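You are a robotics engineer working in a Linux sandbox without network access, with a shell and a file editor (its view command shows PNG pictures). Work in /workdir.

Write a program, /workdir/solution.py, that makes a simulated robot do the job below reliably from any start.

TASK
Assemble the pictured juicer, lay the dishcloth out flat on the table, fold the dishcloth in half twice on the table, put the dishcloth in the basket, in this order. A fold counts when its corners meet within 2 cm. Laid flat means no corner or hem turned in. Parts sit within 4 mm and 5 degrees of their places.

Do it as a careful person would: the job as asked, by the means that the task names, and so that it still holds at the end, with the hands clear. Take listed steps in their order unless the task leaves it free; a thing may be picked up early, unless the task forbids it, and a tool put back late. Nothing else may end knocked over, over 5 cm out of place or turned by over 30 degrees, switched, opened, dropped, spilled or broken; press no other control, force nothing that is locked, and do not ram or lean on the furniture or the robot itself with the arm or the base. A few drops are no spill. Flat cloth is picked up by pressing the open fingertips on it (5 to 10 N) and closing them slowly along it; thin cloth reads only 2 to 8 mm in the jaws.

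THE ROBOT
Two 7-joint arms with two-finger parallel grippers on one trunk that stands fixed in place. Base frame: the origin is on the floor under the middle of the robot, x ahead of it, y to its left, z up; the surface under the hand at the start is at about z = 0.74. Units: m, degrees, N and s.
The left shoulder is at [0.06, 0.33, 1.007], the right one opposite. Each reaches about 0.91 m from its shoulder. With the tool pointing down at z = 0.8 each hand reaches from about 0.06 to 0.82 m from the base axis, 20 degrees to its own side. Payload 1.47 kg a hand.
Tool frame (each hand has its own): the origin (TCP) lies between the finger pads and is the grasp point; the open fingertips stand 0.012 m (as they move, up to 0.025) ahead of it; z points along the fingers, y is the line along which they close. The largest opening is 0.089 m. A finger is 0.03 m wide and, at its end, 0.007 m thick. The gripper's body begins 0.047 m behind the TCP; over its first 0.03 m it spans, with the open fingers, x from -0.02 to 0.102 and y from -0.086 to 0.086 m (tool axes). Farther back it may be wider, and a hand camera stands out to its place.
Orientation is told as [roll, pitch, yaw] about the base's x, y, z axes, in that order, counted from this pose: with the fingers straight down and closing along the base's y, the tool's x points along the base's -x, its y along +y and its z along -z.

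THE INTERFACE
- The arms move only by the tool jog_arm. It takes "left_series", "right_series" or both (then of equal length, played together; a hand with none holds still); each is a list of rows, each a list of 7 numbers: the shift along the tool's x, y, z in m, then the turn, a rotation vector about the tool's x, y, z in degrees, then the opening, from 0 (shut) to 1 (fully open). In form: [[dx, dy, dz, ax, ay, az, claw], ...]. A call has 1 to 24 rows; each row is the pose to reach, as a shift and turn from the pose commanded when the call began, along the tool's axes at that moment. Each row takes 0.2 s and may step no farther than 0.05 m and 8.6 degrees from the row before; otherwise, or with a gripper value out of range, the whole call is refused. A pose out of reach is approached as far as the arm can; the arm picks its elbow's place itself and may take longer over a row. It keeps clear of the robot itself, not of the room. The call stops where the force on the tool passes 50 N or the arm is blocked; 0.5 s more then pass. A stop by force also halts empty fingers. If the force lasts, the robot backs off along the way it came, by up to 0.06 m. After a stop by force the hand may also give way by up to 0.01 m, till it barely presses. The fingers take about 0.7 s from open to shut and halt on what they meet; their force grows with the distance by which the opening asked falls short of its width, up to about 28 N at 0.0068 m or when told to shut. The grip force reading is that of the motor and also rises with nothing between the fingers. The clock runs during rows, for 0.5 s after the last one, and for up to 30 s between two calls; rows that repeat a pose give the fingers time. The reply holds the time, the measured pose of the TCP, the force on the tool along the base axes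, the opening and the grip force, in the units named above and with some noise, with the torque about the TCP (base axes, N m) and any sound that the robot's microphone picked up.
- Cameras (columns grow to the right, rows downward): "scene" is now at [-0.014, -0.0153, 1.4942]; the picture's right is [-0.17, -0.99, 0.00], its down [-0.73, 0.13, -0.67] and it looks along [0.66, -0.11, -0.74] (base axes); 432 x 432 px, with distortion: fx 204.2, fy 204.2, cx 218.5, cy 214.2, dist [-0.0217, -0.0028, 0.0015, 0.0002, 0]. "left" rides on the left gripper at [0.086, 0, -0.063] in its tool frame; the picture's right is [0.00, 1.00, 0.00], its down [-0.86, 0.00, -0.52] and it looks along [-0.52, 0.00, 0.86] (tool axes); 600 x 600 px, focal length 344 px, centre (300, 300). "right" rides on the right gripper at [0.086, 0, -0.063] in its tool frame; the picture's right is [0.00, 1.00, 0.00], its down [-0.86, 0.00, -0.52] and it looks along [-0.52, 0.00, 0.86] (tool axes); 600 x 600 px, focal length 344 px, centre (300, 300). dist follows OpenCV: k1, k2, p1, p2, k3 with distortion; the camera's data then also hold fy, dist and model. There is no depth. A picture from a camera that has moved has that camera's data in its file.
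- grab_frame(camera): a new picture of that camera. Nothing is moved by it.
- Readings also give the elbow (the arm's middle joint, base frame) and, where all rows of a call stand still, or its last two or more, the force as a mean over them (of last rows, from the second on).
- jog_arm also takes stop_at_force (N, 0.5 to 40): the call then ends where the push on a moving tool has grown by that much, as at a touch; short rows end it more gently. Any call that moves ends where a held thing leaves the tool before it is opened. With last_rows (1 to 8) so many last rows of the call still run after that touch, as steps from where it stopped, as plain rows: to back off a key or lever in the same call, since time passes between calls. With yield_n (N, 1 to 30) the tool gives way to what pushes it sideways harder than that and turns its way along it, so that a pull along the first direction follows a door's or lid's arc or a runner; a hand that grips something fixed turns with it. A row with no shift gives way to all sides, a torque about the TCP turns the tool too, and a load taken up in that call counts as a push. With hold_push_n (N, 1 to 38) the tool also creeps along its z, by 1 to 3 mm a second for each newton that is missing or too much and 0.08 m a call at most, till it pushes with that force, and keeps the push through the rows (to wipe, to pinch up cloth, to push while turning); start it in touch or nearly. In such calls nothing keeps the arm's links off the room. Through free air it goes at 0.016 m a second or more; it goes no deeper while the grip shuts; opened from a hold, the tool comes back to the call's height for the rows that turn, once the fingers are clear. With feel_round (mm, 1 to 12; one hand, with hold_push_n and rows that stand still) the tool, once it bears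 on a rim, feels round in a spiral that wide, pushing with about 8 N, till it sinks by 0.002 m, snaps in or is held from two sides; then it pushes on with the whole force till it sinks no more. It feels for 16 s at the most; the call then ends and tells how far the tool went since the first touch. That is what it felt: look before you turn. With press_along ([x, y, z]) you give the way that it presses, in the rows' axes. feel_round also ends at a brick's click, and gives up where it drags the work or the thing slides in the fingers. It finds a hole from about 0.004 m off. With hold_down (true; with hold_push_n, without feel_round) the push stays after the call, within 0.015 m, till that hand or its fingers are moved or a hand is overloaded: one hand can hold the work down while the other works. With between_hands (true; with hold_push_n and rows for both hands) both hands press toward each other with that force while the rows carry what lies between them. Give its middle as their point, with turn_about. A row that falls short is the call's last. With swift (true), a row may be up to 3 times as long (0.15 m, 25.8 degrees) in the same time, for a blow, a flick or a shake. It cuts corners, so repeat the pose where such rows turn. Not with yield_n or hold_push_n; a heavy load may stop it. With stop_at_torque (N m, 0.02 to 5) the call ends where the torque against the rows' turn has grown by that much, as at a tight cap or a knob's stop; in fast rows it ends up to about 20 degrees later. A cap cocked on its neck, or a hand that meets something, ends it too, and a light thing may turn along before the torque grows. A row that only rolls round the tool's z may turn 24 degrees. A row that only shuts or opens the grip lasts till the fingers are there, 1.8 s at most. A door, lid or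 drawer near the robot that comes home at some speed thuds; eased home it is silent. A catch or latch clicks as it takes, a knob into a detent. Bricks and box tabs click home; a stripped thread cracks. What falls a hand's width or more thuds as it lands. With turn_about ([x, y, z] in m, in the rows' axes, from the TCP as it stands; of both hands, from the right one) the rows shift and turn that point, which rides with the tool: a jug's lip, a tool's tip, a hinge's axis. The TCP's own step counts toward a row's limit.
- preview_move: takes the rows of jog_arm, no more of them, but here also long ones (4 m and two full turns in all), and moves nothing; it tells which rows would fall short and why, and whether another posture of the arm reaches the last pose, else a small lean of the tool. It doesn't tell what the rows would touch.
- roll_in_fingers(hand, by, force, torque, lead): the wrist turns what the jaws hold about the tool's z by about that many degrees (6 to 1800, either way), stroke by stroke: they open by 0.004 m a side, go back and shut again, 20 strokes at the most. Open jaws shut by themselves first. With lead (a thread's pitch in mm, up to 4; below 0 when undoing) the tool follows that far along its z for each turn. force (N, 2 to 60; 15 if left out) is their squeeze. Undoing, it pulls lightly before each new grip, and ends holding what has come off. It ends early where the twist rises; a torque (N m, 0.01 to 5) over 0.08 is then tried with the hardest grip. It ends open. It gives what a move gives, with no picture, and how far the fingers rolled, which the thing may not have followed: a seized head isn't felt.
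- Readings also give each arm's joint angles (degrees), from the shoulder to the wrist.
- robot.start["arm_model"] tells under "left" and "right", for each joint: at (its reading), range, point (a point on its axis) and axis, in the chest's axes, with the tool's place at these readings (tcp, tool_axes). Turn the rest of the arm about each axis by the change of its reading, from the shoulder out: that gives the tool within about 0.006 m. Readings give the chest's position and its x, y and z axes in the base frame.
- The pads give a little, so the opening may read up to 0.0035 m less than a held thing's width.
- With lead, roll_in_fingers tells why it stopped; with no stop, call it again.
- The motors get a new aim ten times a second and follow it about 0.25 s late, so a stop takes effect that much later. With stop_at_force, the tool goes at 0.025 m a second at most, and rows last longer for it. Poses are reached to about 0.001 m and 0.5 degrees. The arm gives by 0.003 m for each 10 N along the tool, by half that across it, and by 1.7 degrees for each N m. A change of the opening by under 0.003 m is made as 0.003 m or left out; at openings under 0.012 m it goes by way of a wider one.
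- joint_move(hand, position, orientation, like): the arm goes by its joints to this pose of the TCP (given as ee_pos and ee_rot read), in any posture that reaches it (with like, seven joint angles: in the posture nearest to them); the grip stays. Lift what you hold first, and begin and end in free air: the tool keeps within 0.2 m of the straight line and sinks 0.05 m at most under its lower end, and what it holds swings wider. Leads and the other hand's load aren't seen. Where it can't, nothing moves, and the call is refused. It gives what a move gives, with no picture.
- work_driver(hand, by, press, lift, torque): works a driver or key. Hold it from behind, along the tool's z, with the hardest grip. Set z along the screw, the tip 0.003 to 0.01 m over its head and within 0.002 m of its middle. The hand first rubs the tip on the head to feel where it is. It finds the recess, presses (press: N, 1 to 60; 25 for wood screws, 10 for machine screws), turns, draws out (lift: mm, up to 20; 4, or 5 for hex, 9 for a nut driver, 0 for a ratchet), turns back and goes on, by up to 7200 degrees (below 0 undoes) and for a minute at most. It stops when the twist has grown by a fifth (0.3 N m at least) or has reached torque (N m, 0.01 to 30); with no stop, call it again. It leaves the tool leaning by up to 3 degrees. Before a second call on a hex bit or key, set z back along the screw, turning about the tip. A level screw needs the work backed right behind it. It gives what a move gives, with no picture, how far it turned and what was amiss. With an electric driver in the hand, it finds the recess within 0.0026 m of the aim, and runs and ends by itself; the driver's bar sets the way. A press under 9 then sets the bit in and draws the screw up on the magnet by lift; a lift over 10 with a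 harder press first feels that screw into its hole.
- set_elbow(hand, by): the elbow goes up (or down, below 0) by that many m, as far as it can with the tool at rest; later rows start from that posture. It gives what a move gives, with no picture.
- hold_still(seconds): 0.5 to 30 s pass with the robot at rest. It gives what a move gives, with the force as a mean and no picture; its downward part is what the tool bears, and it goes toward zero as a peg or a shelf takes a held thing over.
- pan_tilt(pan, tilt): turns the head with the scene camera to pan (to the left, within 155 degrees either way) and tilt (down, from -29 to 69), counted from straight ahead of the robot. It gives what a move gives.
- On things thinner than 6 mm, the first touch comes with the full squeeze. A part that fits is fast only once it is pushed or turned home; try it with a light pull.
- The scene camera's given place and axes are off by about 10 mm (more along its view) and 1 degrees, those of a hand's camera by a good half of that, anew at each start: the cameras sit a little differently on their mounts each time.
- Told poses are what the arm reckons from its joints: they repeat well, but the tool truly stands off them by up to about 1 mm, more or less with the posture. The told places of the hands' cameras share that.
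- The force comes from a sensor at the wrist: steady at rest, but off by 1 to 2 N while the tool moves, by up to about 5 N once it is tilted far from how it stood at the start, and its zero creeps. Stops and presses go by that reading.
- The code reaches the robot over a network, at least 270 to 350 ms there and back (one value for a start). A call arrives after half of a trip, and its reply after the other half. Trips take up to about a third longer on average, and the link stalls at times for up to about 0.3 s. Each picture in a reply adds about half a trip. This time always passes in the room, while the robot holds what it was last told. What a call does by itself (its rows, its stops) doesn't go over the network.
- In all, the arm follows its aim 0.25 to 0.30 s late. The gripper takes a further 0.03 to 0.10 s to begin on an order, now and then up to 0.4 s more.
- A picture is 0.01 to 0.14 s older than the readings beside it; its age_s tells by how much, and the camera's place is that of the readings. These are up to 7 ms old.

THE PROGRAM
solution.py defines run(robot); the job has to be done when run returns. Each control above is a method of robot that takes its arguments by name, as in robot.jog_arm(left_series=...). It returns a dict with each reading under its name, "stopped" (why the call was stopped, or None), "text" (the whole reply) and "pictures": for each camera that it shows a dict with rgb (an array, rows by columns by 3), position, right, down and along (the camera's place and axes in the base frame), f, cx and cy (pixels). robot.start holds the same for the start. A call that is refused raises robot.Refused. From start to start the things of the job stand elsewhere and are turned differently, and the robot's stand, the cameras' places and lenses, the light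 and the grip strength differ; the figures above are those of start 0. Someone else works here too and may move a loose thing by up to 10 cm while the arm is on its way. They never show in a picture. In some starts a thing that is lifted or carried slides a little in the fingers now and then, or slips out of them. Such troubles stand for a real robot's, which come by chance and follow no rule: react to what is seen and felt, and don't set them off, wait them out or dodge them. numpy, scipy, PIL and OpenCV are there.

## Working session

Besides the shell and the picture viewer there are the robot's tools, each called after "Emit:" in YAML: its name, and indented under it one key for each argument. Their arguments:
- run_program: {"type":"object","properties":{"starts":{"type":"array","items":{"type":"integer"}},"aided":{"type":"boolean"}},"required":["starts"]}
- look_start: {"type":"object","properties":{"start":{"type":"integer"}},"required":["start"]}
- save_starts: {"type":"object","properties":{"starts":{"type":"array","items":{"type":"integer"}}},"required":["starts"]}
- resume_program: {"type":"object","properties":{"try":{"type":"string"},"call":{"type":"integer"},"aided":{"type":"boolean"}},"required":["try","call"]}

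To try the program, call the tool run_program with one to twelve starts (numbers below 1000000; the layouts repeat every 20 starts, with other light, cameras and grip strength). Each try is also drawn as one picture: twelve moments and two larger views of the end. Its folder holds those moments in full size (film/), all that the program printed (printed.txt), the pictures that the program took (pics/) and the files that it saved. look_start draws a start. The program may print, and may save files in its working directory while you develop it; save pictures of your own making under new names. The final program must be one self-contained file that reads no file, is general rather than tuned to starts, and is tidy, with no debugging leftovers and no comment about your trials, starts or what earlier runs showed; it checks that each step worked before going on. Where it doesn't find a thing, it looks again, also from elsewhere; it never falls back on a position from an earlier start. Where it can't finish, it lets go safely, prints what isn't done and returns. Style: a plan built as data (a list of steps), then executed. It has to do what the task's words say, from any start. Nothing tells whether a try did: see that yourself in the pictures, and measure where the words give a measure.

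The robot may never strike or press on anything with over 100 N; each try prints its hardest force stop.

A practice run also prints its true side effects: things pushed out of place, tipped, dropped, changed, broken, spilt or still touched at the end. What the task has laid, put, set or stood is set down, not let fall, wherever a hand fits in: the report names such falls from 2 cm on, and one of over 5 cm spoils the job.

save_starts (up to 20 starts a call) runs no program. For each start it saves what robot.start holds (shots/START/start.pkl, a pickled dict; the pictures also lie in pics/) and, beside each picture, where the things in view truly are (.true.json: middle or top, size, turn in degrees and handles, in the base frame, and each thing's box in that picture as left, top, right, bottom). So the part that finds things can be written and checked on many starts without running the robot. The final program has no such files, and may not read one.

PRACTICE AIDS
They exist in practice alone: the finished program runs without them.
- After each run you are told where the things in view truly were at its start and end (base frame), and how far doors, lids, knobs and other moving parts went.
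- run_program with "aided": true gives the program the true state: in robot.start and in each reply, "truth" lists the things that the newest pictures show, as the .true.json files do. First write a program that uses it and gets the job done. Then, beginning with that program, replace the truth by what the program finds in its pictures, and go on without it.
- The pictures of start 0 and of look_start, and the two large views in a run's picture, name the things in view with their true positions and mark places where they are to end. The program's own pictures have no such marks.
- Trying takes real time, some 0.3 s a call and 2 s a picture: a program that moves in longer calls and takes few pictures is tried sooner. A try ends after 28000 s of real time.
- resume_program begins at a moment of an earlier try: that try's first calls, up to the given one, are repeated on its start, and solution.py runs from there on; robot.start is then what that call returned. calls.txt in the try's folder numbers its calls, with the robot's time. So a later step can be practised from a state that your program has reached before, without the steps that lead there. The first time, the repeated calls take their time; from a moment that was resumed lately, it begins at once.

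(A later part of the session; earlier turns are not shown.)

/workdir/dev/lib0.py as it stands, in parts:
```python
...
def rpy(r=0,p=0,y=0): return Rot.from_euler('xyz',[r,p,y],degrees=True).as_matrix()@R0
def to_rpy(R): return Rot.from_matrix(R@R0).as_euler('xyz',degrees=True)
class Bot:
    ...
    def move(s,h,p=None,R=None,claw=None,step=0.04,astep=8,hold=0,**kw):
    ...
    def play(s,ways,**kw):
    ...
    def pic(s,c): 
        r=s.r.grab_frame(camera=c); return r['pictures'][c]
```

View /workdir/v/a.png

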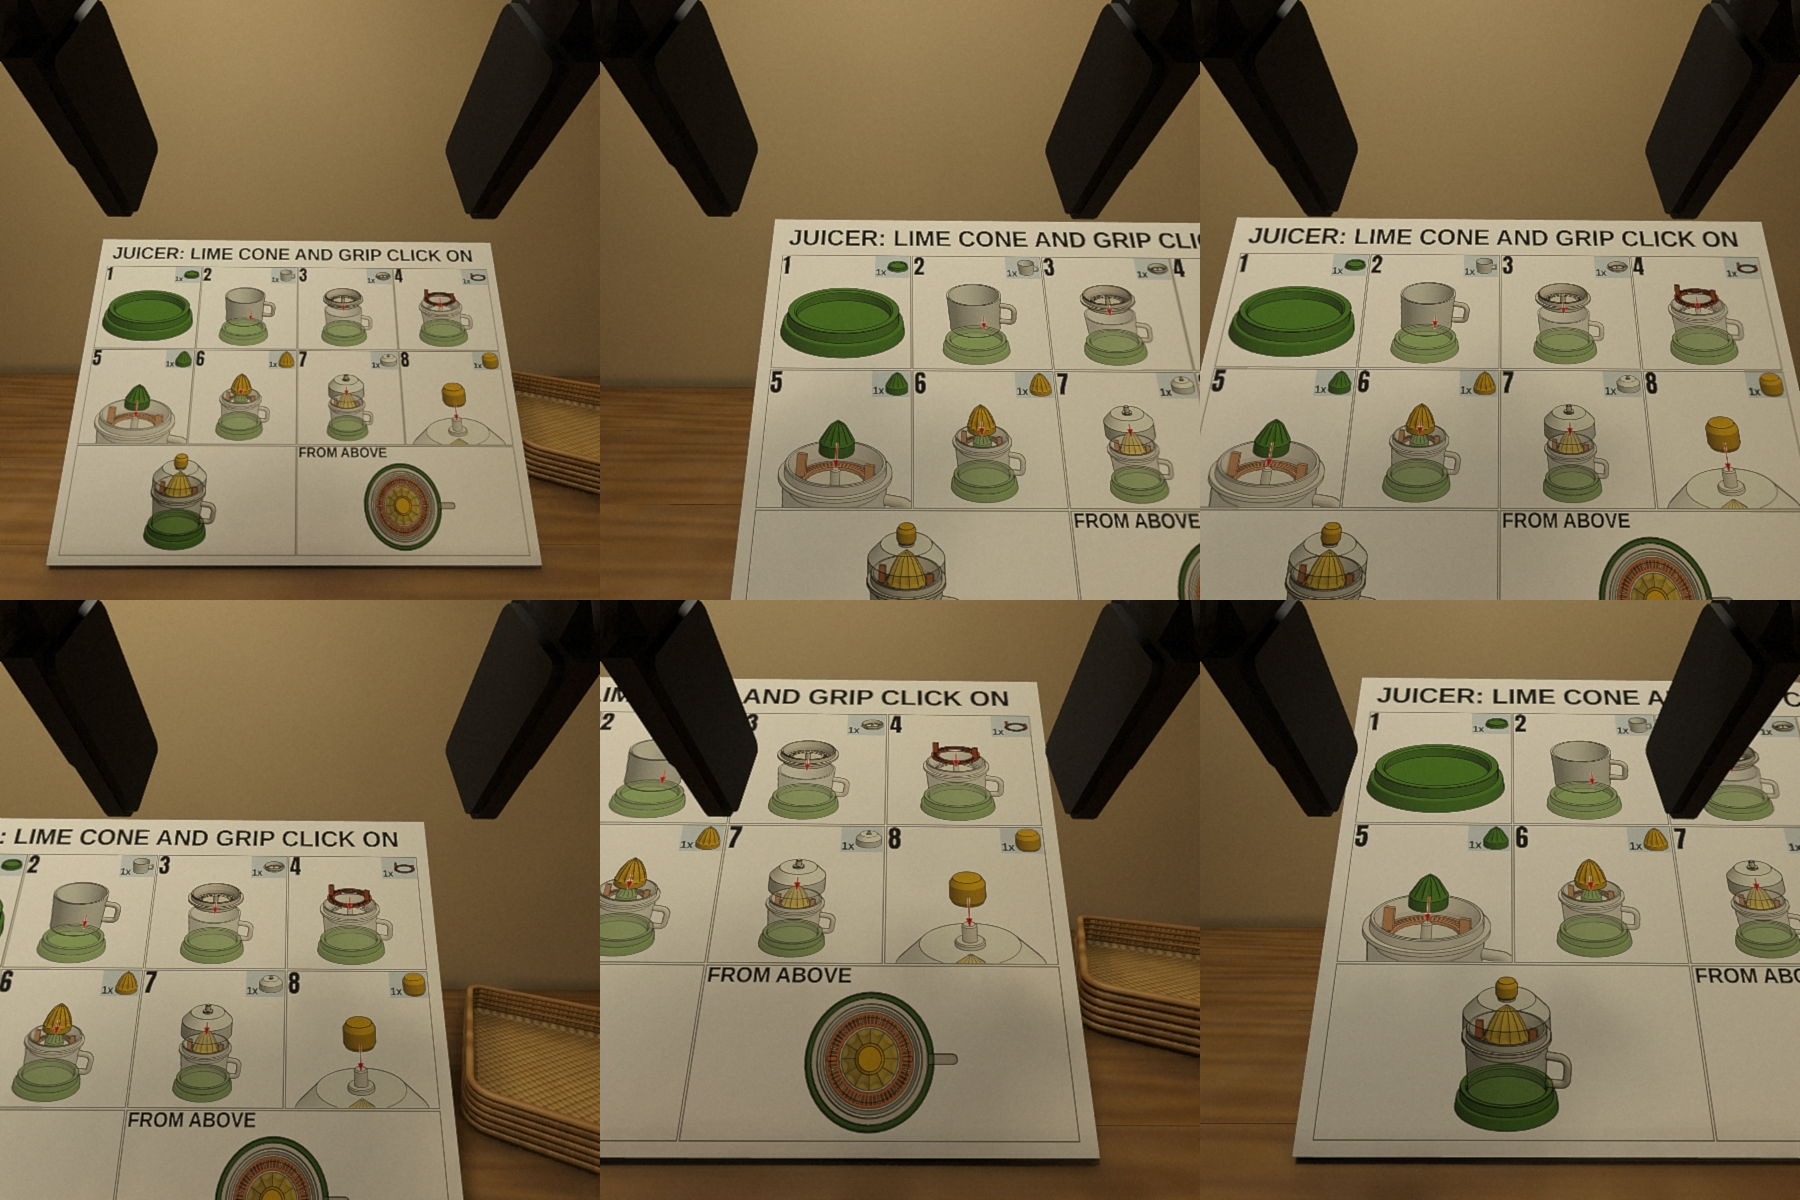

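View /workdir/v/b.png

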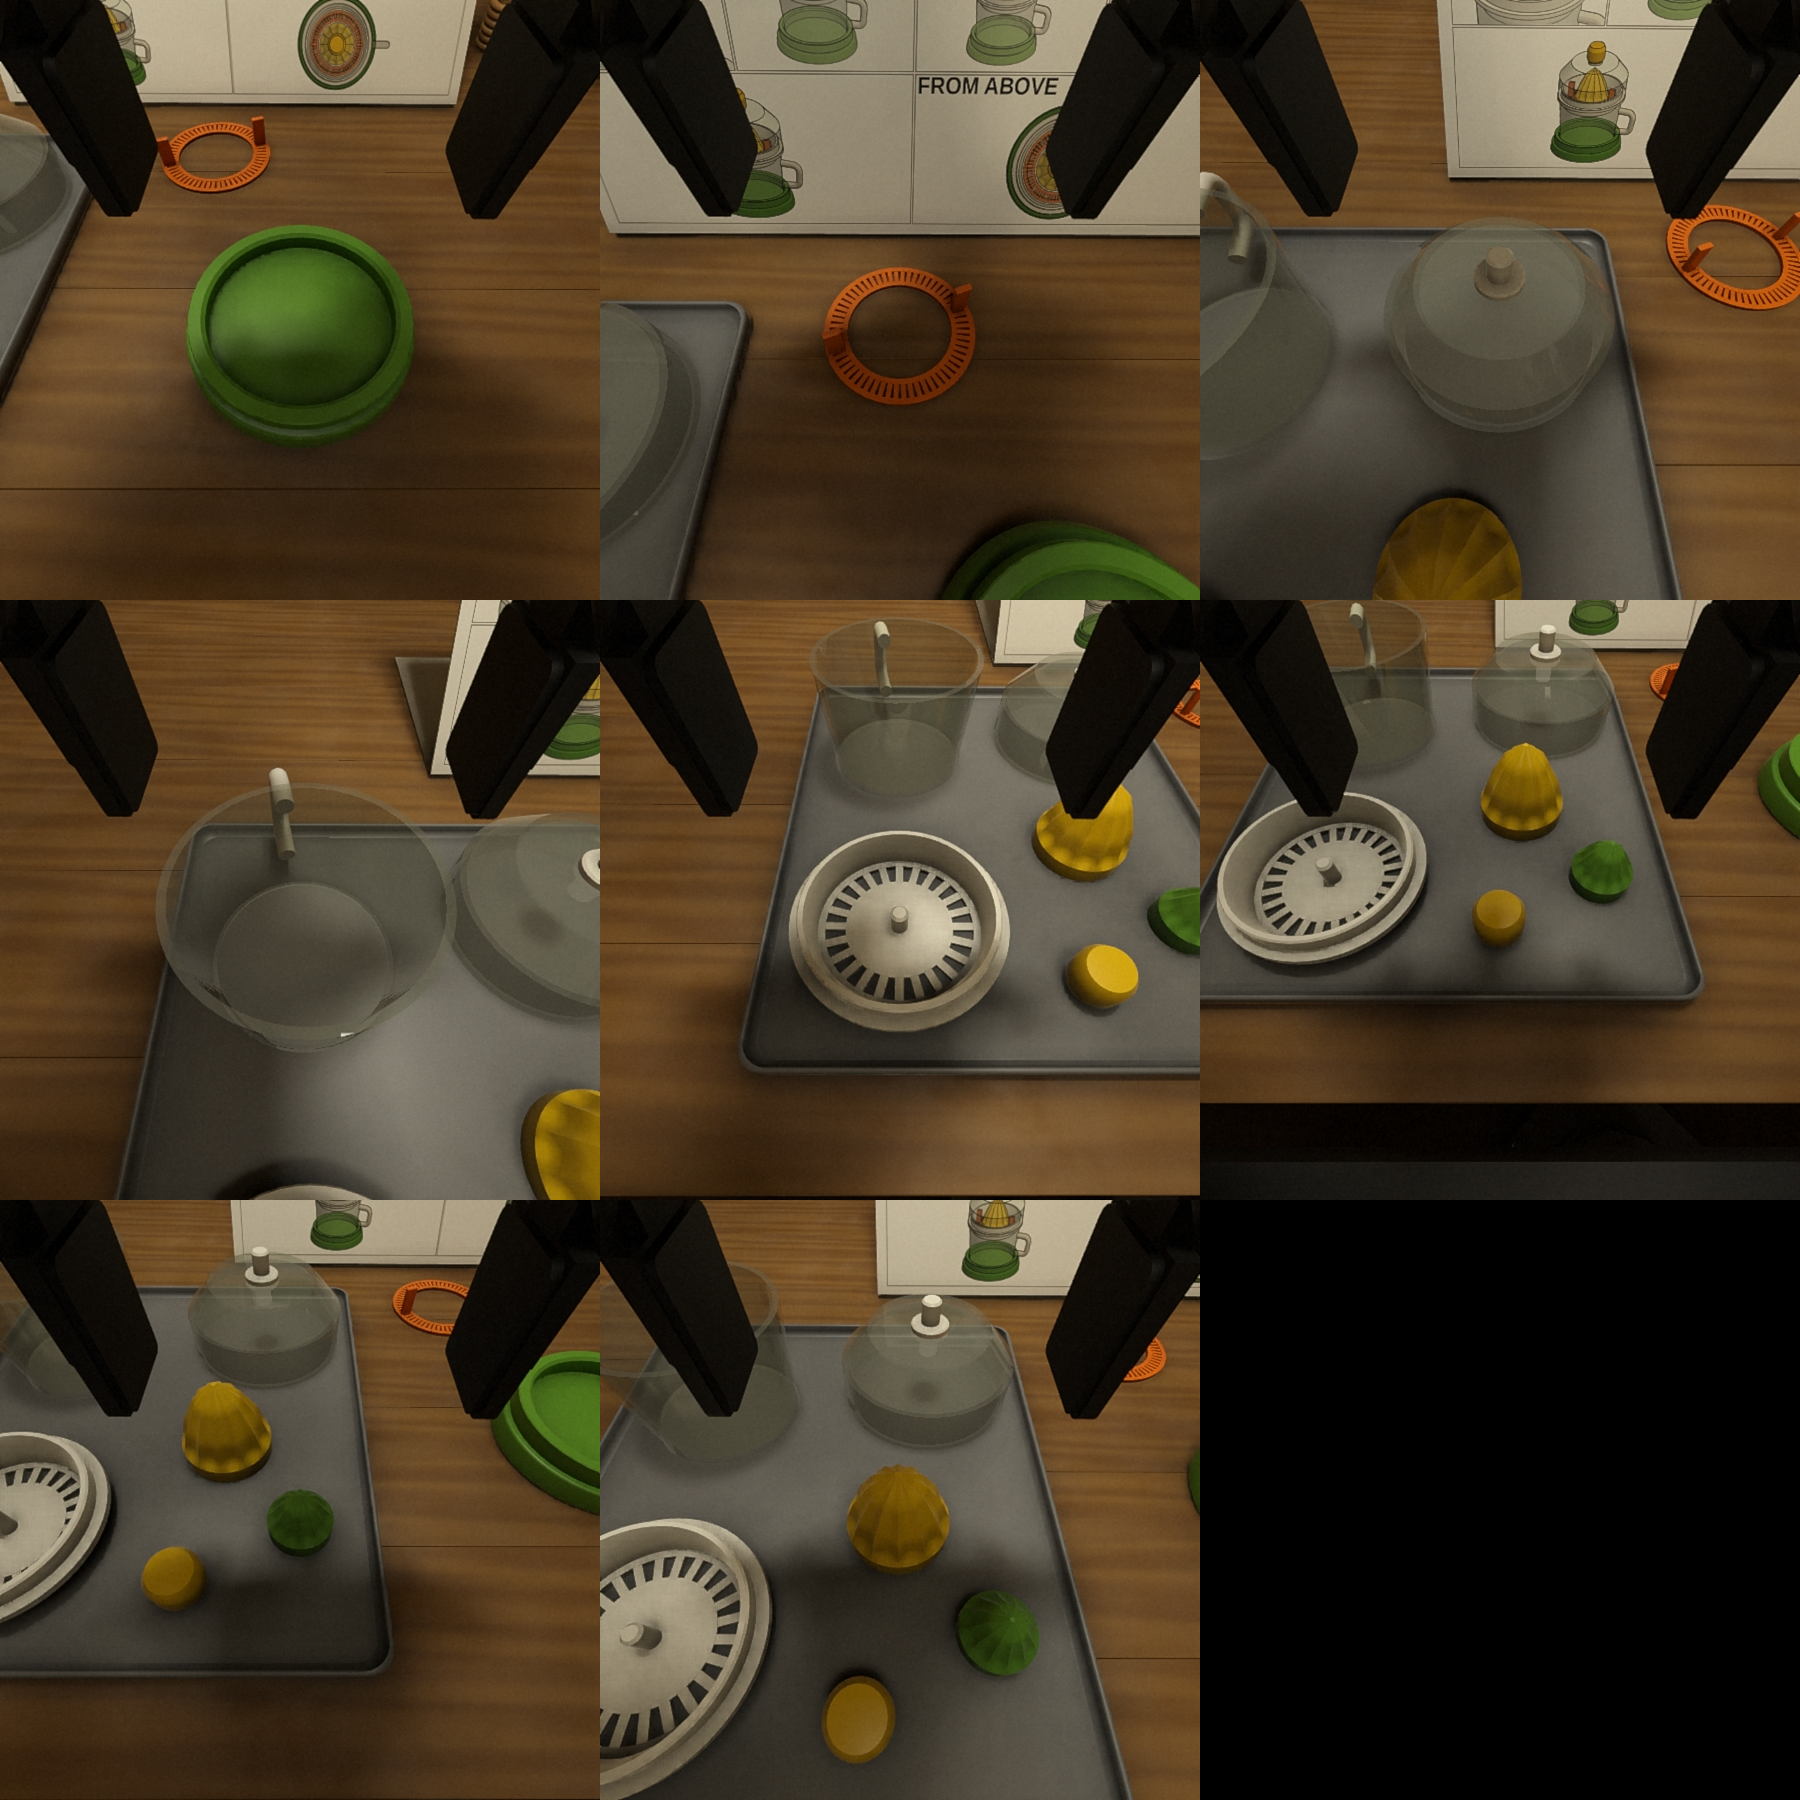

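```bash
cd /workdir
cat >> dev/lib0.py <<'EOF'
def truth(r): return {t['name']:t for t in r['truth']}
def save(name,pic): cv2.imwrite(name+'.png',pic['rgb'][:,:,::-1])
def show(b,h,tag=''):
    r=b.last; print(tag,h,'t',r['time_s'],r[h+'_ee_pos'],r[h+'_ee_rot'],'F',r[h+'_wrist_force'],'w',r[h+'_grip_width'],r[h+'_finger_force'],r['stopped'],[l for l in r['text'].split('\n') if 'sound' in l or 'heard' in l])
def cloth(r,tag=''):
    t=truth(r).get('dishcloth')
    if t: print(tag,'cloth',t['own_corners'],t['lies_open'],t['top_z'])
def look_R(cam_dir, up=(0,0,1)):
    a=np.array(cam_dir,float); a/=np.linalg.norm(a)
    d=np.array(up,float); d=d-a*(d@a); d/=np.linalg.norm(d)
    r=np.cross(d,a)
    C=np.array([[0,1,0],[-0.856,0,-0.517],[-0.517,0,0.856]]).T
    return np.column_stack([r,d,a])@np.linalg.inv(C)
EOF
cat dev/lib0.py > solution.py; cat >> solution.py <<'EOF'
def run(robot):
    b=Bot(robot)
    T=truth(robot.start)
    C=np.array(T['dishcloth']['own_corners'])
    c=C[3]; mid=np.array(T['dishcloth']['centre'])
    t0=time.time()
    # observer
    R=look_R([0.1,-1,-0.55]); R=Rot.from_matrix(R).as_matrix()
    print(to_rpy(R))
    b.move('left',[0.33,0.2,0.95],rpy(0,-30,-85))
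    show(b,'left')
    b.pic('left')
    d=np.array([-0.1,-1,0]); d/=np.linalg.norm(d)
    p=c+d*0.025
    b.move('right',[p[0],p[1],0.79],rpy(0,0,0),claw=0.4,hold=2); show(b,'right')
    b.pic('right')
    b.move('right',[p[0],p[1],0.75],step=0.005,stop_at_force=4); show(b,'right','touch')
    print(b.last['text'])
    b.pic('left')
    p,R=b.cmd['right']
    b.play({'right':[(p,R,0.4)]*3+[(p,R,c) for c in np.linspace(0.4,0,10)]+[(p,R,0)]*2},hold_push_n=7); show(b,'right','pinched')
    print(b.last['text'])
    b.pic('left'); b.pic('right')
    b.move('right',b.cmd['right'][0]+[0,0,0.04],step=0.02); show(b,'right','lift'); cloth(b.last)
    b.pic('left'); b.pic('right'); cloth(b.last)
    b.move('right',[0.38,-0.1,1.0],step=0.03); show(b,'right','lift'); cloth(b.last)
    b.pic('left'); b.pic('scene')
    b.move('right',[0.38,-0.15,1.25],step=0.03,hold=5); show(b,'right','lift'); cloth(b.last)
    b.pic('left'); b.pic('scene')
    print('wall',time.time()-t0)
EOF
```

```text
(no output)
```

Emit:
run_program:
  starts: [9]
  aided: true

```text
start 9: the program ran to its end; ended at 27 s after 18 calls; force stops 0; side effects: red towel is still touched; picture: runs/004_start9/film.png
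truly, at the start (base frame, m): juicer stand middle [0.295, 0.149, 0.754], turned 10.0 degrees; juice cup middle [0.473, 0.539, 0.781], turned 5.0 degrees; pip strainer middle [0.298, 0.548, 0.757], turned -95.0 degrees; pulp sieve middle [0.498, 0.202, 0.753], turned -2.0 degrees; lemon cone middle [0.35, 0.423, 0.771], turned -95.0 degrees; dust dome middle [0.465, 0.394, 0.778], turned -95.0 degrees; lime cone middle [0.286, 0.381, 0.761], turned -95.0 degrees; dome grip middle [0.257, 0.447, 0.755], turned -95.0 degrees; dishcloth middle [0.376, -0.181, 0.755], its own corners [[0.505, -0.173, 0.741], [0.451, -0.309, 0.741], [0.264, -0.155, 0.741], [0.333, -0.008, 0.741]], 42% lying open; table top [0.585, 0.365, 0.74], turned 90.0 degrees; linen tray top [0.695, -0.234, 0.745], turned -62.0 degrees; draining tray middle [0.38, 0.473, 0.746], turned -95.0 degrees; leaflet middle [0.713, 0.235, 0.873], turned -91.0 degrees; basket middle [0.695, -0.234, 0.76], turned -62.0 degrees
truly, at the end (base frame, m): juicer stand middle [0.295, 0.149, 0.754], turned 10.0 degrees; juice cup middle [0.473, 0.539, 0.781], turned 5.0 degrees; pip strainer middle [0.298, 0.548, 0.757], turned -95.0 degrees; pulp sieve middle [0.498, 0.202, 0.753], turned -2.0 degrees; lemon cone middle [0.35, 0.423, 0.771], turned -95.0 degrees; dust dome middle [0.465, 0.394, 0.778], turned -95.0 degrees; lime cone middle [0.286, 0.381, 0.761], turned -95.0 degrees; dome grip middle [0.257, 0.447, 0.755], turned -95.0 degrees; dishcloth middle [0.372, -0.15, 1.0], its own corners [[0.399, -0.123, 0.988], [0.357, -0.2, 0.77], [0.389, -0.092, 0.888], [0.383, -0.143, 1.213]], 15% lying open; table top [0.585, 0.365, 0.74], turned 90.0 degrees; linen tray top [0.695, -0.234, 0.745], turned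 -62.0 degrees; draining tray middle [0.38, 0.473, 0.746], turned -95.0 degrees; leaflet middle [0.713, 0.235, 0.873], turned -91.0 degrees
115.5, -49.5, 150.2, -64.6, 106.7, -175.2]
left_elbow: [0.161, 0.5929, 0.912]
right_ee_pos: [0.3305, -0.0329, 0.766]
right_ee_rot: [0.0, -0.1, -0.1]
right_wrist_force: [0.3, 0.6, 1.6]
right_torque: [-0.05, -0.02, 0.0]
right_grip_width: 0.036
right_finger_force: 0.1
right_joint angles: [17.1, 12.1, 29.0, 143.0, -13.1, 26.9, -122.6]
right_elbow: [0.1539, -0.2739, 1.2839]
right joints allow a turn about the tool's z of: [310.0, -90.0]
chest position: [0.0, -0.0001, 1.0068]
chest axes: [[1.0, 0.0, 0.0], [0.0, 1.0, 0.0], [0.0, 0.0, 1.0]]
head pan, tilt: [0.9, 55.6]
stopped in row 8 (right hand): the force on the tool changed by as much as was asked; the commanded pose now lies on the row's line, as far along as the tool got
pinched right t 14.5 [0.3312, -0.0318, 0.766] [0.2, -0.1, -0.2] F [-0.5, -0.4, 7.2] w 0.0025 16.3 None []
time_s: 14.5
left_ee_pos: [0.3422, 0.2221, 0.9708]
left_ee_rot: [-4.0, -24.8, -67.9]
left_wrist_force: [0.0, 0.7, -0.1]
left_mean force: [0.04, 0.67, -0.05]
left_torque: [-0.1, 0.01, -0.01]
left_grip_width: 0.0887
left_finger_force: 0.1
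left_joint angles: [102.9, -115.5, -49.5, 150.2, -64.6, 106.7, -175.2]
left_elbow: [0.161, 0.5929, 0.912]
right_ee_pos: [0.3312, -0.0318, 0.766]
right_ee_rot: [0.2, -0.1, -0.2]
right_wrist_force: [-0.5, -0.4, 7.2]
right_mean force: [-0.36, -0.46, 6.84]
right_torque: [0.01, -0.01, 0.02]
right_grip_width: 0.0025
right_finger_force: 16.3
right_joint angles: [17.0, 12.3, 29.1, 142.9, -13.1, 26.8, -122.6]
right_elbow: [0.155, -0.2741, 1.284]
right joints allow a turn about the tool's z of: [350.0, -90.0]
chest position: [-0.0001, -0.0001, 1.0068]
chest axes: [[1.0, 0.0, 0.0001], [0.0, 1.0, 0.0], [-0.0001, 0.0, 1.0]]
head pan, tilt: [0.9, 55.6]
lift right t 17.3 [0.3306, -0.0328, 0.8037] [0.1, 0.1, -0.2] F [0.6, 0.3, 0.1] w 0.0025 15.8 None []
 cloth [[0.505, -0.173, 0.741], [0.451, -0.308, 0.741], [0.264, -0.155, 0.741], [0.333, -0.027, 0.769]] 0.44 0.791
 cloth [[0.505, -0.173, 0.741], [0.451, -0.308, 0.741], [0.264, -0.155, 0.741], [0.333, -0.027, 0.769]] 0.44 0.791
lift right t 20.9 [0.38, -0.0999, 0.9979] [0.1, 0.1, -0.2] F [-0.2, 0.0, -0.2] w 0.0025 16.6 None []
 cloth [[0.5, -0.134, 0.75], [0.453, -0.307, 0.741], [0.264, -0.155, 0.741], [0.382, -0.094, 0.963]] 0.34 0.983
lift right t 25.7 [0.3807, -0.1491, 1.248] [0.1, 0.1, -0.2] F [0.0, 0.1, -0.3] w 0.0025 15.9 None []
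 cloth [[0.404, -0.115, 0.986], [0.352, -0.193, 0.77], [0.413, -0.118, 0.89], [0.383, -0.143, 1.213]] 0.15 1.233
wall 66.18128871917725
```

```bash
cd /workdir; cat > dev/mont.py <<'EOF'
import sys,glob,cv2,numpy as np,os,re
def mont(fs,out,cols=4,size=450,flip=True):
    ims=[]
    for f in fs:
        im=cv2.imread(f)
        if flip and re.search(r'\d+_(left|right)\.png',f): im=np.ascontiguousarray(im[::-1,::-1])
        h,w=im.shape[:2]; k=size/max(h,w)
        im=cv2.resize(im,(int(w*k),int(h*k)),interpolation=cv2.INTER_AREA if k<1 else cv2.INTER_CUBIC)
        o=np.zeros((size,size,3),np.uint8); o[:im.shape[0],:im.shape[1]]=im
        cv2.putText(o,os.path.basename(f)[:-4],(4,16),0,0.5,(255,255,255),1,cv2.LINE_AA)
        ims.append(o)
    cols=min(cols,len(ims))
    while len(ims)%cols: ims.append(ims[0]*0)
    cv2.imwrite(out,np.vstack([np.hstack(ims[i:i+cols]) for i in range(0,len(ims),cols)]))
def last(k=1): return sorted(glob.glob('/workdir/runs/*'),key=lambda s:int(os.path.basename(s).split('_')[0]))[-k]
if __name__=='__main__':
    a=sys.argv[1:]
    d=last() if a[0]=='last' else glob.glob('/workdir/runs/%03d_*'%int(a[0]))[0]
    fs=sorted(glob.glob(d+'/'+a[1]))
    fs=[f for f in fs if not os.path.basename(f).startswith('000_')]
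    if len(a)>4: fs=eval('fs['+a[4]+']')
    mont(fs,'/workdir/v/m.png',int(a[2]),int(a[3])); print(d,len(fs))
EOF
python3 dev/mont.py last 'pics/*.png' 4 400; cat $(ls -d runs/* | tail -1)/printed.txt | grep -v '^left_\|^chest\|^head'
```

```text
/workdir/runs/004_start9 11
[-1.27222187e-14 -3.01786157e+01 -8.42894069e+01]
 left t 3.0 [0.3423, 0.2221, 0.9707] [-4.0, -24.8, -68.0] F [0.0, 0.8, -0.1] w 0.0887 0.2 None []
 right t 6.6 [0.3301, -0.033, 0.7903] [0.0, -0.1, -0.1] F [0.0, 0.2, 0.6] w 0.036 0.1 None []
STOP stopped in row 8 (right hand): the force on the tool changed by as much as was asked; the commanded pose now lies on the row's line, as far along as the tool got
touch right t 9.6 [0.3305, -0.0329, 0.766] [0.0, -0.1, -0.1] F [0.3, 0.6, 1.6] w 0.036 0.1 stopped in row 8 (right hand): the force on the tool changed by as much as was asked; the commanded pose now lies on the row's line, as far along as the tool got []
time_s: 9.6
right_ee_pos: [0.3305, -0.0329, 0.766]
right_ee_rot: [0.0, -0.1, -0.1]
right_wrist_force: [0.3, 0.6, 1.6]
right_torque: [-0.05, -0.02, 0.0]
right_grip_width: 0.036
right_finger_force: 0.1
right_joint angles: [17.1, 12.1, 29.0, 143.0, -13.1, 26.9, -122.6]
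right_elbow: [0.1539, -0.2739, 1.2839]
right joints allow a turn about the tool's z of: [310.0, -90.0]
stopped in row 8 (right hand): the force on the tool changed by as much as was asked; the commanded pose now lies on the row's line, as far along as the tool got
pinched right t 14.5 [0.3312, -0.0318, 0.766] [0.2, -0.1, -0.2] F [-0.5, -0.4, 7.2] w 0.0025 16.3 None []
time_s: 14.5
right_ee_pos: [0.3312, -0.0318, 0.766]
right_ee_rot: [0.2, -0.1, -0.2]
right_wrist_force: [-0.5, -0.4, 7.2]
right_mean force: [-0.36, -0.46, 6.84]
right_torque: [0.01, -0.01, 0.02]
right_grip_width: 0.0025
right_finger_force: 16.3
right_joint angles: [17.0, 12.3, 29.1, 142.9, -13.1, 26.8, -122.6]
right_elbow: [0.155, -0.2741, 1.284]
right joints allow a turn about the tool's z of: [350.0, -90.0]
lift right t 17.3 [0.3306, -0.0328, 0.8037] [0.1, 0.1, -0.2] F [0.6, 0.3, 0.1] w 0.0025 15.8 None []
 cloth [[0.505, -0.173, 0.741], [0.451, -0.308, 0.741], [0.264, -0.155, 0.741], [0.333, -0.027, 0.769]] 0.44 0.791
 cloth [[0.505, -0.173, 0.741], [0.451, -0.308, 0.741], [0.264, -0.155, 0.741], [0.333, -0.027, 0.769]] 0.44 0.791
lift right t 20.9 [0.38, -0.0999, 0.9979] [0.1, 0.1, -0.2] F [-0.2, 0.0, -0.2] w 0.0025 16.6 None []
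 cloth [[0.5, -0.134, 0.75], [0.453, -0.307, 0.741], [0.264, -0.155, 0.741], [0.382, -0.094, 0.963]] 0.34 0.983
lift right t 25.7 [0.3807, -0.1491, 1.248] [0.1, 0.1, -0.2] F [0.0, 0.1, -0.3] w 0.0025 15.9 None []
 cloth [[0.404, -0.115, 0.986], [0.352, -0.193, 0.77], [0.413, -0.118, 0.89], [0.383, -0.143, 1.213]] 0.15 1.233
wall 66.18128871917725
```

View /workdir/v/m.png

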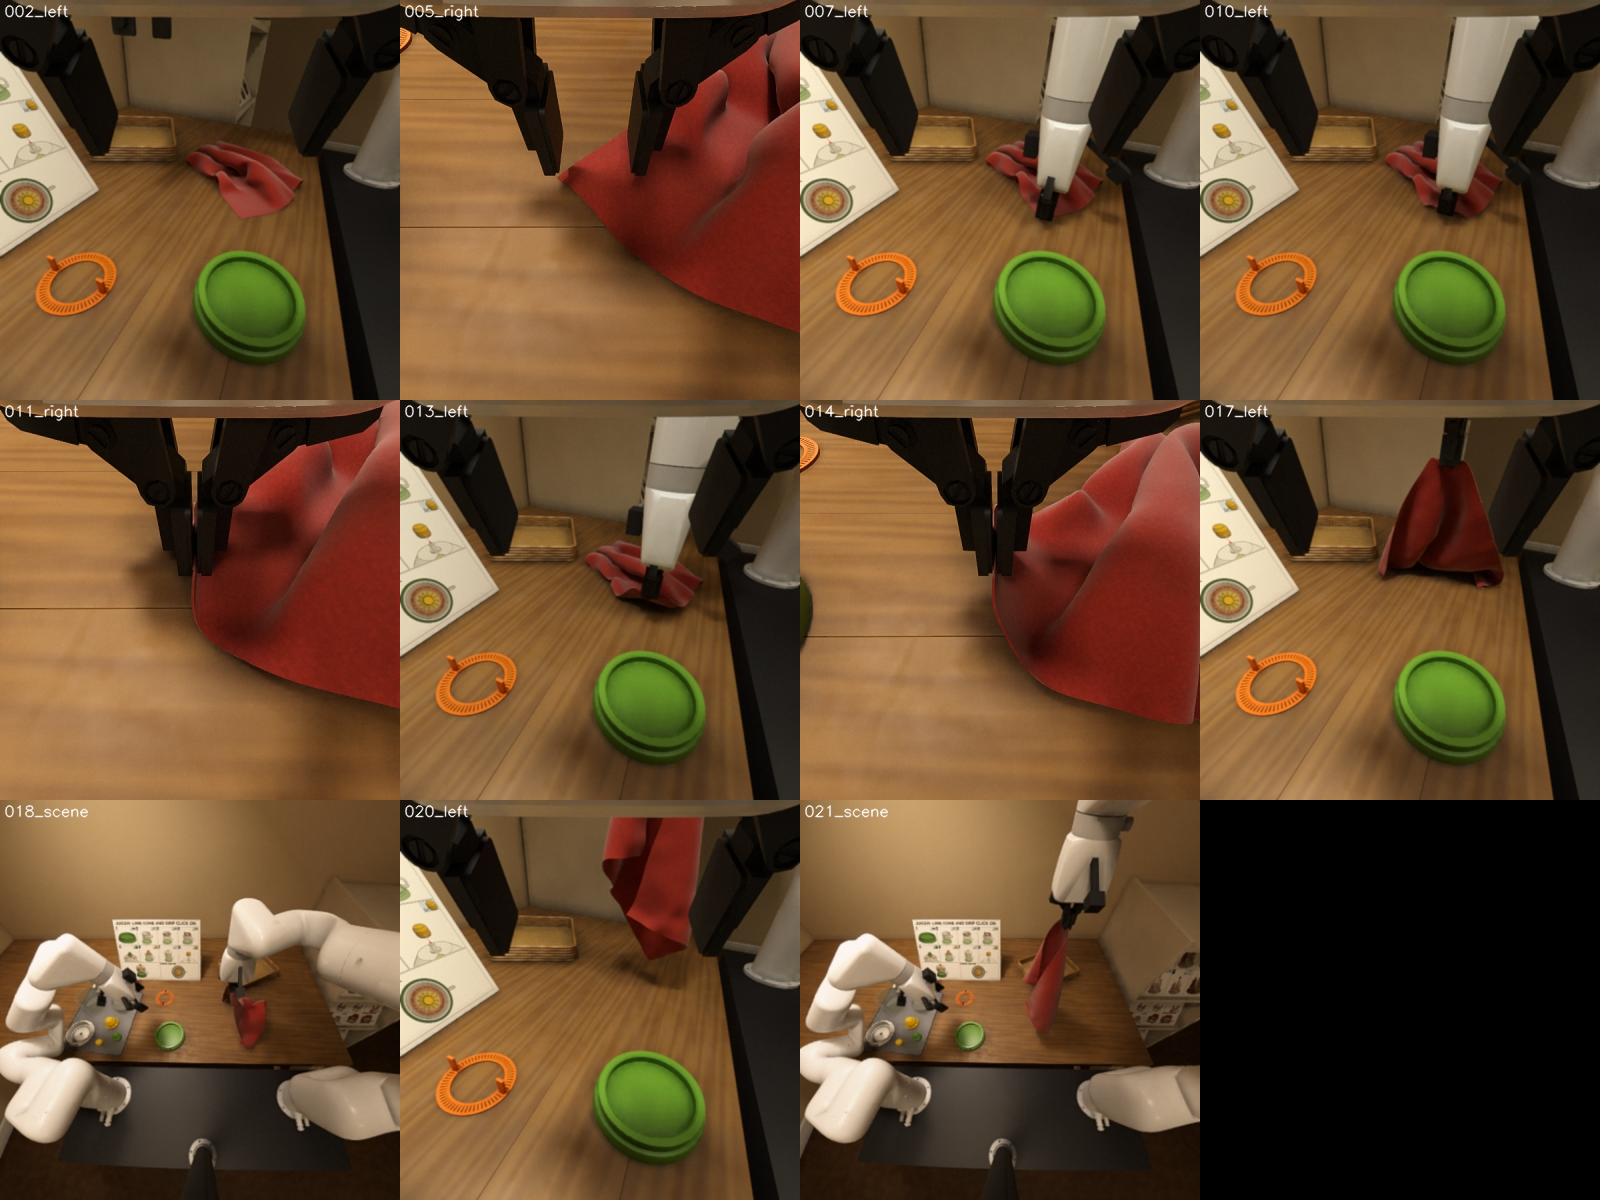

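View /workdir/runs/004_start9/film.png

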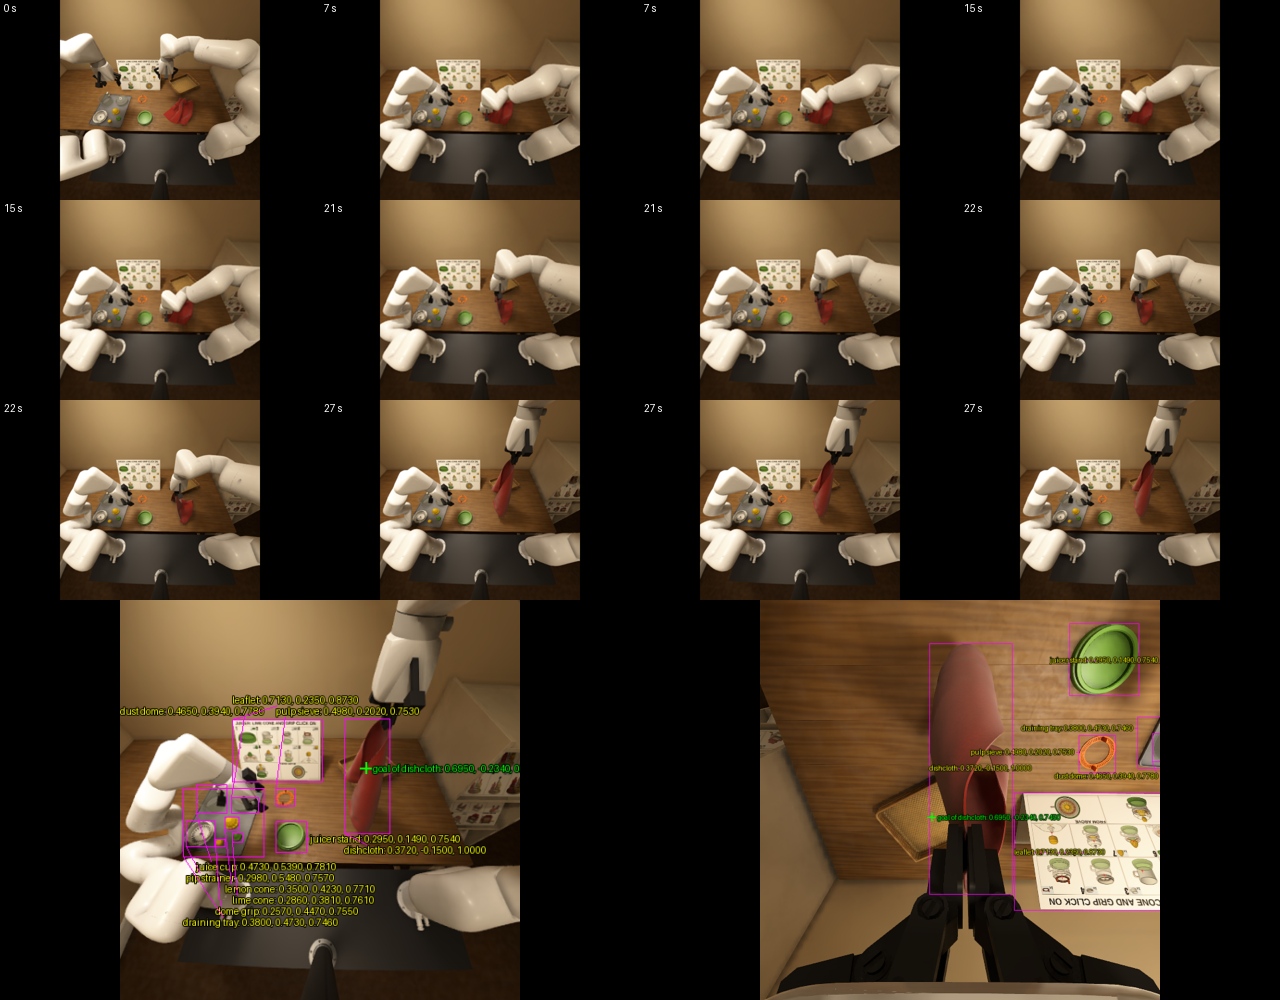

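```bash
cd /workdir; cat >> dev/lib0.py <<'EOF'
class Kin:
    def __init__(s,start,h):
        m=start['arm_model'][h]; C=np.array(start['chest axes']).T; o=np.array(start['chest position'])
        s.q0=np.radians(m['at']); s.lo,s.hi=np.radians(m['range']).T
        s.pt=np.array(m['point'])@C.T+o; s.ax=np.array(m['axis'])@C.T; s.ax/=np.linalg.norm(s.ax,axis=1)[:,None]
        s.tcp=C@np.array(m['tcp'])+o; s.R=Rot.from_matrix(C@np.array(m['tool_axes']).T).as_matrix()
    def fk(s,q):
        Rs=Rot.from_rotvec(s.ax*(q-s.q0)[:,None]).as_matrix()
        R=np.eye(3); t=np.zeros(3); P=np.empty((7,3)); A=np.empty((7,3))
        for i in range(7):
            P[i]=R@s.pt[i]+t; A[i]=R@s.ax[i]
            R=R@Rs[i]; t=P[i]-R@s.pt[i]
        return R@s.tcp+t,R@s.R,P,A
    def ik(s,p,R,q,pref=None,it=80):
        q=np.array(q,float)
        for k in range(it):
            t,Rt,P,A=s.fk(q)
            e=np.r_[p-t,0.3*Rot.from_matrix(R@Rt.T).as_rotvec()]
            J=np.vstack([np.cross(A,t-P).T,0.3*A.T])
            Ji=J.T@np.linalg.inv(J@J.T+4e-4*np.eye(6))
            d=Ji@e
            if pref is not None and k<it-15: d+=(np.eye(7)-Ji@J)@(0.3*np.array([0,0,1,0,.3,0,0])*(pref-q))
            elif np.linalg.norm(e)<1e-4: break
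            d*=min(1,0.3/(np.abs(d).max()+1e-9))
            q=np.clip(q+d,s.lo+0.03,s.hi-0.03)
        t,Rt,P,A=s.fk(q)
        return q,np.linalg.norm(np.r_[p-t,0.3*Rot.from_matrix(R@Rt.T).as_rotvec()])
EOF
cat > dev/k1.py <<'EOF'
exec(open('/workdir/dev/lib0.py').read())
s=pickle.load(open('/workdir/shots/0/start.pkl','rb'))
np.set_printoptions(precision=3,suppress=True,linewidth=150)
for h in ('left','right'):
    k=Kin(s,h)
    print(h); t,R,P,A=k.fk(np.zeros(7)); print(t,to_rpy(R)); print(np.hstack([P,A]))
k=Kin(s,'left')
print(k.fk(np.radians([102.9, -115.5, -49.5, 150.2, -64.6, 106.7, -175.2]))[0])
t,R,P,A=k.fk(np.radians([102.9, -115.5, -49.5, 150.2, -64.6, 106.7, -175.2]));print(to_rpy(R))
# reach vs tilt
for z in (0.765,0.9,1.0,1.15):
    row=[]
    for tilt in (0,10,20,30,45,60,75,90):
        q=np.radians([0,20,0,100,0,60,0]); best=0
        for r in np.arange(0.5,0.95,0.005):
            q,e=k.ik(np.array([0.06+r,0.33,z]),rpy(0,tilt,180),q)
            if e<1e-3: best=r
        row.append(round(float(best),3))
    print(z,row)
EOF
python3 dev/k1.py
```

```text
left
[-0.041  0.33   1.889] [179.995   0.005   0.02 ]
[[ 0.06   0.33   1.007  0.     0.    -1.   ]
 [ 0.06   0.33   1.007 -0.     1.     0.   ]
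 [ 0.06   0.33   1.3   -0.    -0.    -1.   ]
 [ 0.112  0.33   1.3   -0.     1.    -0.   ]
 [ 0.035  0.33   1.642 -0.    -0.    -1.   ]
 [ 0.035  0.33   1.642 -0.     1.    -0.   ]
 [-0.041  0.33   1.739 -0.    -0.    -1.   ]]
right
[-0.041 -0.33   1.889] [179.993   0.016   0.021]
[[ 0.06  -0.33   1.007  0.     0.     1.   ]
 [ 0.06  -0.33   1.007 -0.     1.     0.   ]
 [ 0.06  -0.33   1.3    0.     0.     1.   ]
 [ 0.113 -0.33   1.3   -0.     1.    -0.   ]
 [ 0.035 -0.33   1.642  0.     0.     1.   ]
 [ 0.035 -0.33   1.642 -0.     1.    -0.   ]
 [-0.041 -0.33   1.739  0.     0.     1.   ]]
[0.343 0.222 0.971]
[ -3.999 -24.739 -67.898]
0.765 [0.725, 0.765, 0.8, 0.835, 0.865, 0.87, 0.855, 0.815]
0.9 [0.71, 0.755, 0.795, 0.835, 0.875, 0.895, 0.895, 0.89]
1.0 [0.68, 0.725, 0.77, 0.815, 0.865, 0.895, 0.905, 0.89]
1.15 [0.595, 0.65, 0.7, 0.755, 0.82, 0.865, 0.89, 0.89]
```

```bash
cd /workdir; cat >> dev/lib0.py <<'EOF'
def interp(poses,n):
    pass
def multi(b,keys,step=0.03,astep=8,hold=0,**kw):
    """keys: list of dict hand->(p,R[,claw])"""
    hands=sorted({h for k in keys for h in k})
    cur={h:(*b.cmd[h],b.claw[h]) for h in hands}; ways={h:[] for h in hands}
    for k in keys:
        tgt={h:(tuple(k[h])+(cur[h][2],))[:3] if h in k else cur[h] for h in hands}
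        rv={h:Rot.from_matrix(cur[h][1].T@tgt[h][1]).as_rotvec() for h in hands}
        n=max(max(1,math.ceil(np.linalg.norm(np.array(tgt[h][0])-cur[h][0])/step),math.ceil(np.degrees(np.linalg.norm(rv[h]))/astep)) for h in hands)
        for h in hands:
            p0,Ra,c0=cur[h]; p=np.array(tgt[h][0],float)
            ways[h]+=[(p0+(p-p0)*i/n,Ra@Rot.from_rotvec(rv[h]*i/n).as_matrix(),tgt[h][2]) for i in range(1,n+1)]
            cur[h]=(p,tgt[h][1],tgt[h][2])
    for h in hands: ways[h]+=[ways[h][-1]]*hold
    return b.play(ways,**kw)
def jm(b,h,p,R,rel=None):
    k=Kin(b.r.start,h); sh=k.pt[0]; hd=math.degrees(math.atan2(p[1]-sh[1],p[0]-sh[0]))
    s=-1 if h=='left' else 1
    yaw=math.degrees(math.atan2(R[1,1],R[0,1]))-90
    j7=(-s*(yaw-hd))%360-180
    q,e=k.ik(np.array(p,float),R,np.radians([s*hd,10,0,110,0,60,np.clip(j7,-165,165)]),pref=np.zeros(7))
    b.last=b.r.joint_move(hand=h,position=[float(v) for v in p],orientation=[float(v) for v in to_rpy(R)],like=[float(v) for v in np.degrees(q)])
    b.cmd[h]=(np.array(p,float),R)
    print('jm',h,np.round(np.degrees(q)),round(e,4),b.last[h+'_joint angles'],b.last[h+'_ee_pos'],b.last['time_s'],b.last['stopped'])
def pinch(b,h,xy,R,w=0.4,F=7,n=10):
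    b.move(h,[xy[0],xy[1],0.775],R,claw=w,hold=1)
    p,R=b.cmd[h]
    b.play({h:[(p,R,w)]*6+[(p,R,c) for c in np.linspace(w,0,n)]+[(p,R,0)]*2},hold_push_n=F); show(b,h,'pinched')
def tilt(R,d,deg):
    """lean the tool so that the fingers point toward horizontal direction d"""
    d=np.array([d[0],d[1],0.]); d/=np.linalg.norm(d)
    return Rot.from_rotvec(np.cross([0,0,-1],d)*math.radians(deg)).as_matrix()@R
EOF
cat dev/lib0.py > solution.py; cat >> solution.py <<'EOF'
def run(robot):
    b=Bot(robot)
    T=truth(robot.start)
    C=np.array(T['dishcloth']['own_corners'])
    t0=time.time()
    jm(b,'right',[0.5,-0.25,0.95],rpy(0,0,180))
    jm(b,'left',[0.33,0.05,0.95],rpy(0,0,0))
    b.pic('right')
    pr=C[0]+[-0.015,-0.012,0]
    pl=C[3]+[0,-0.02,0]
    b.move('right',[pr[0],pr[1],0.83],rpy(0,0,180),claw=0.4); b.pic('right')
    pinch(b,'right',pr,rpy(0,0,180)); b.pic('right')
    b.move('right',[0.53,-0.16,0.82],tilt(rpy(0,0,180),[-1,0],10)); cloth(b.last)
    b.move('left',[pl[0],pl[1],0.83],rpy(0,0,0),claw=0.4)
    pinch(b,'left',pl,rpy(0,0,0)); b.pic('left')
    RL=rpy(0,0,0); RR=rpy(0,0,180)
    multi(b,[{'left':([0.3,-0.08,0.85],RL),'right':([0.52,-0.12,0.85],RR)},
             {'left':([0.24,-0.2,1.14],tilt(RL,[0,-1],35)),'right':([0.48,-0.2,1.14],RR)}],hold=3); show(b,'left'); show(b,'right'); cloth(b.last)
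    b.pic('scene');b.pic('left');b.pic('right')
    for d in (0.26,0.27,0.28):
        multi(b,[{'right':([0.24+d,-0.2,1.14],RR)}],hold=3); show(b,'left'); show(b,'right'); cloth(b.last)
        if abs(b.last['right_wrist_force'][0])>2: break
    d-=0.01
    b.pic('scene')
    multi(b,[{'left':([0.23,-0.42,1.15],tilt(RL,[0,-1],55)),'right':([0.23+d,-0.42,1.15],RR)}],hold=3); show(b,'left'); show(b,'right'); cloth(b.last)
    b.pic('scene')
    multi(b,[{'left':([0.23,-0.38,1.08],tilt(RL,[0,-1],55)),'right':([0.23+d,-0.38,1.08],RR)},
             {'left':([0.23,-0.2,0.9],tilt(RL,[0,-1],35)),'right':([0.23+d,-0.2,0.9],tilt(RR,[0,-1],20))}],step=0.02); show(b,'left'); show(b,'right'); cloth(b.last)
    b.pic('scene')
    multi(b,[{'left':([0.23,-0.08,0.79],tilt(RL,[0,-1],35)),'right':([0.23+d,-0.08,0.79],tilt(RR,[0,-1],35))},
             {'left':([0.23,-0.04,0.772],tilt(RL,[0,-1],35)),'right':([0.23+d,-0.04,0.772],tilt(RR,[0,-1],35))}],step=0.02); show(b,'left'); show(b,'right'); cloth(b.last)
    b.pic('scene');b.pic('left');b.pic('right')
    multi(b,[{h:(*b.cmd[h],0.3) for h in ('left','right')}],hold=3); cloth(b.last)
    multi(b,[{h:(b.cmd[h][0]+[0,0.03,0.04],b.cmd[h][1]) for h in ('left','right')},{h:(b.cmd[h][0]+[0,0.03,0.2],b.cmd[h][1],1) for h in ('left','right')}]); cloth(b.last)
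    b.move('left',[0.35,0.25,1.05],rpy(0,0,0))
    b.move('right',[0.42,-0.24,1.05],rpy(0,15,180)); b.pic('right'); b.pic('scene')
    print(truth(b.last)['dishcloth'])
    print('wall',time.time()-t0)
EOF
cat > dev/pr.sh <<'EOF'
cat $(ls -d /workdir/runs/* | sort -V | tail -1)/printed.txt
EOF
```

```text
(no output)
```

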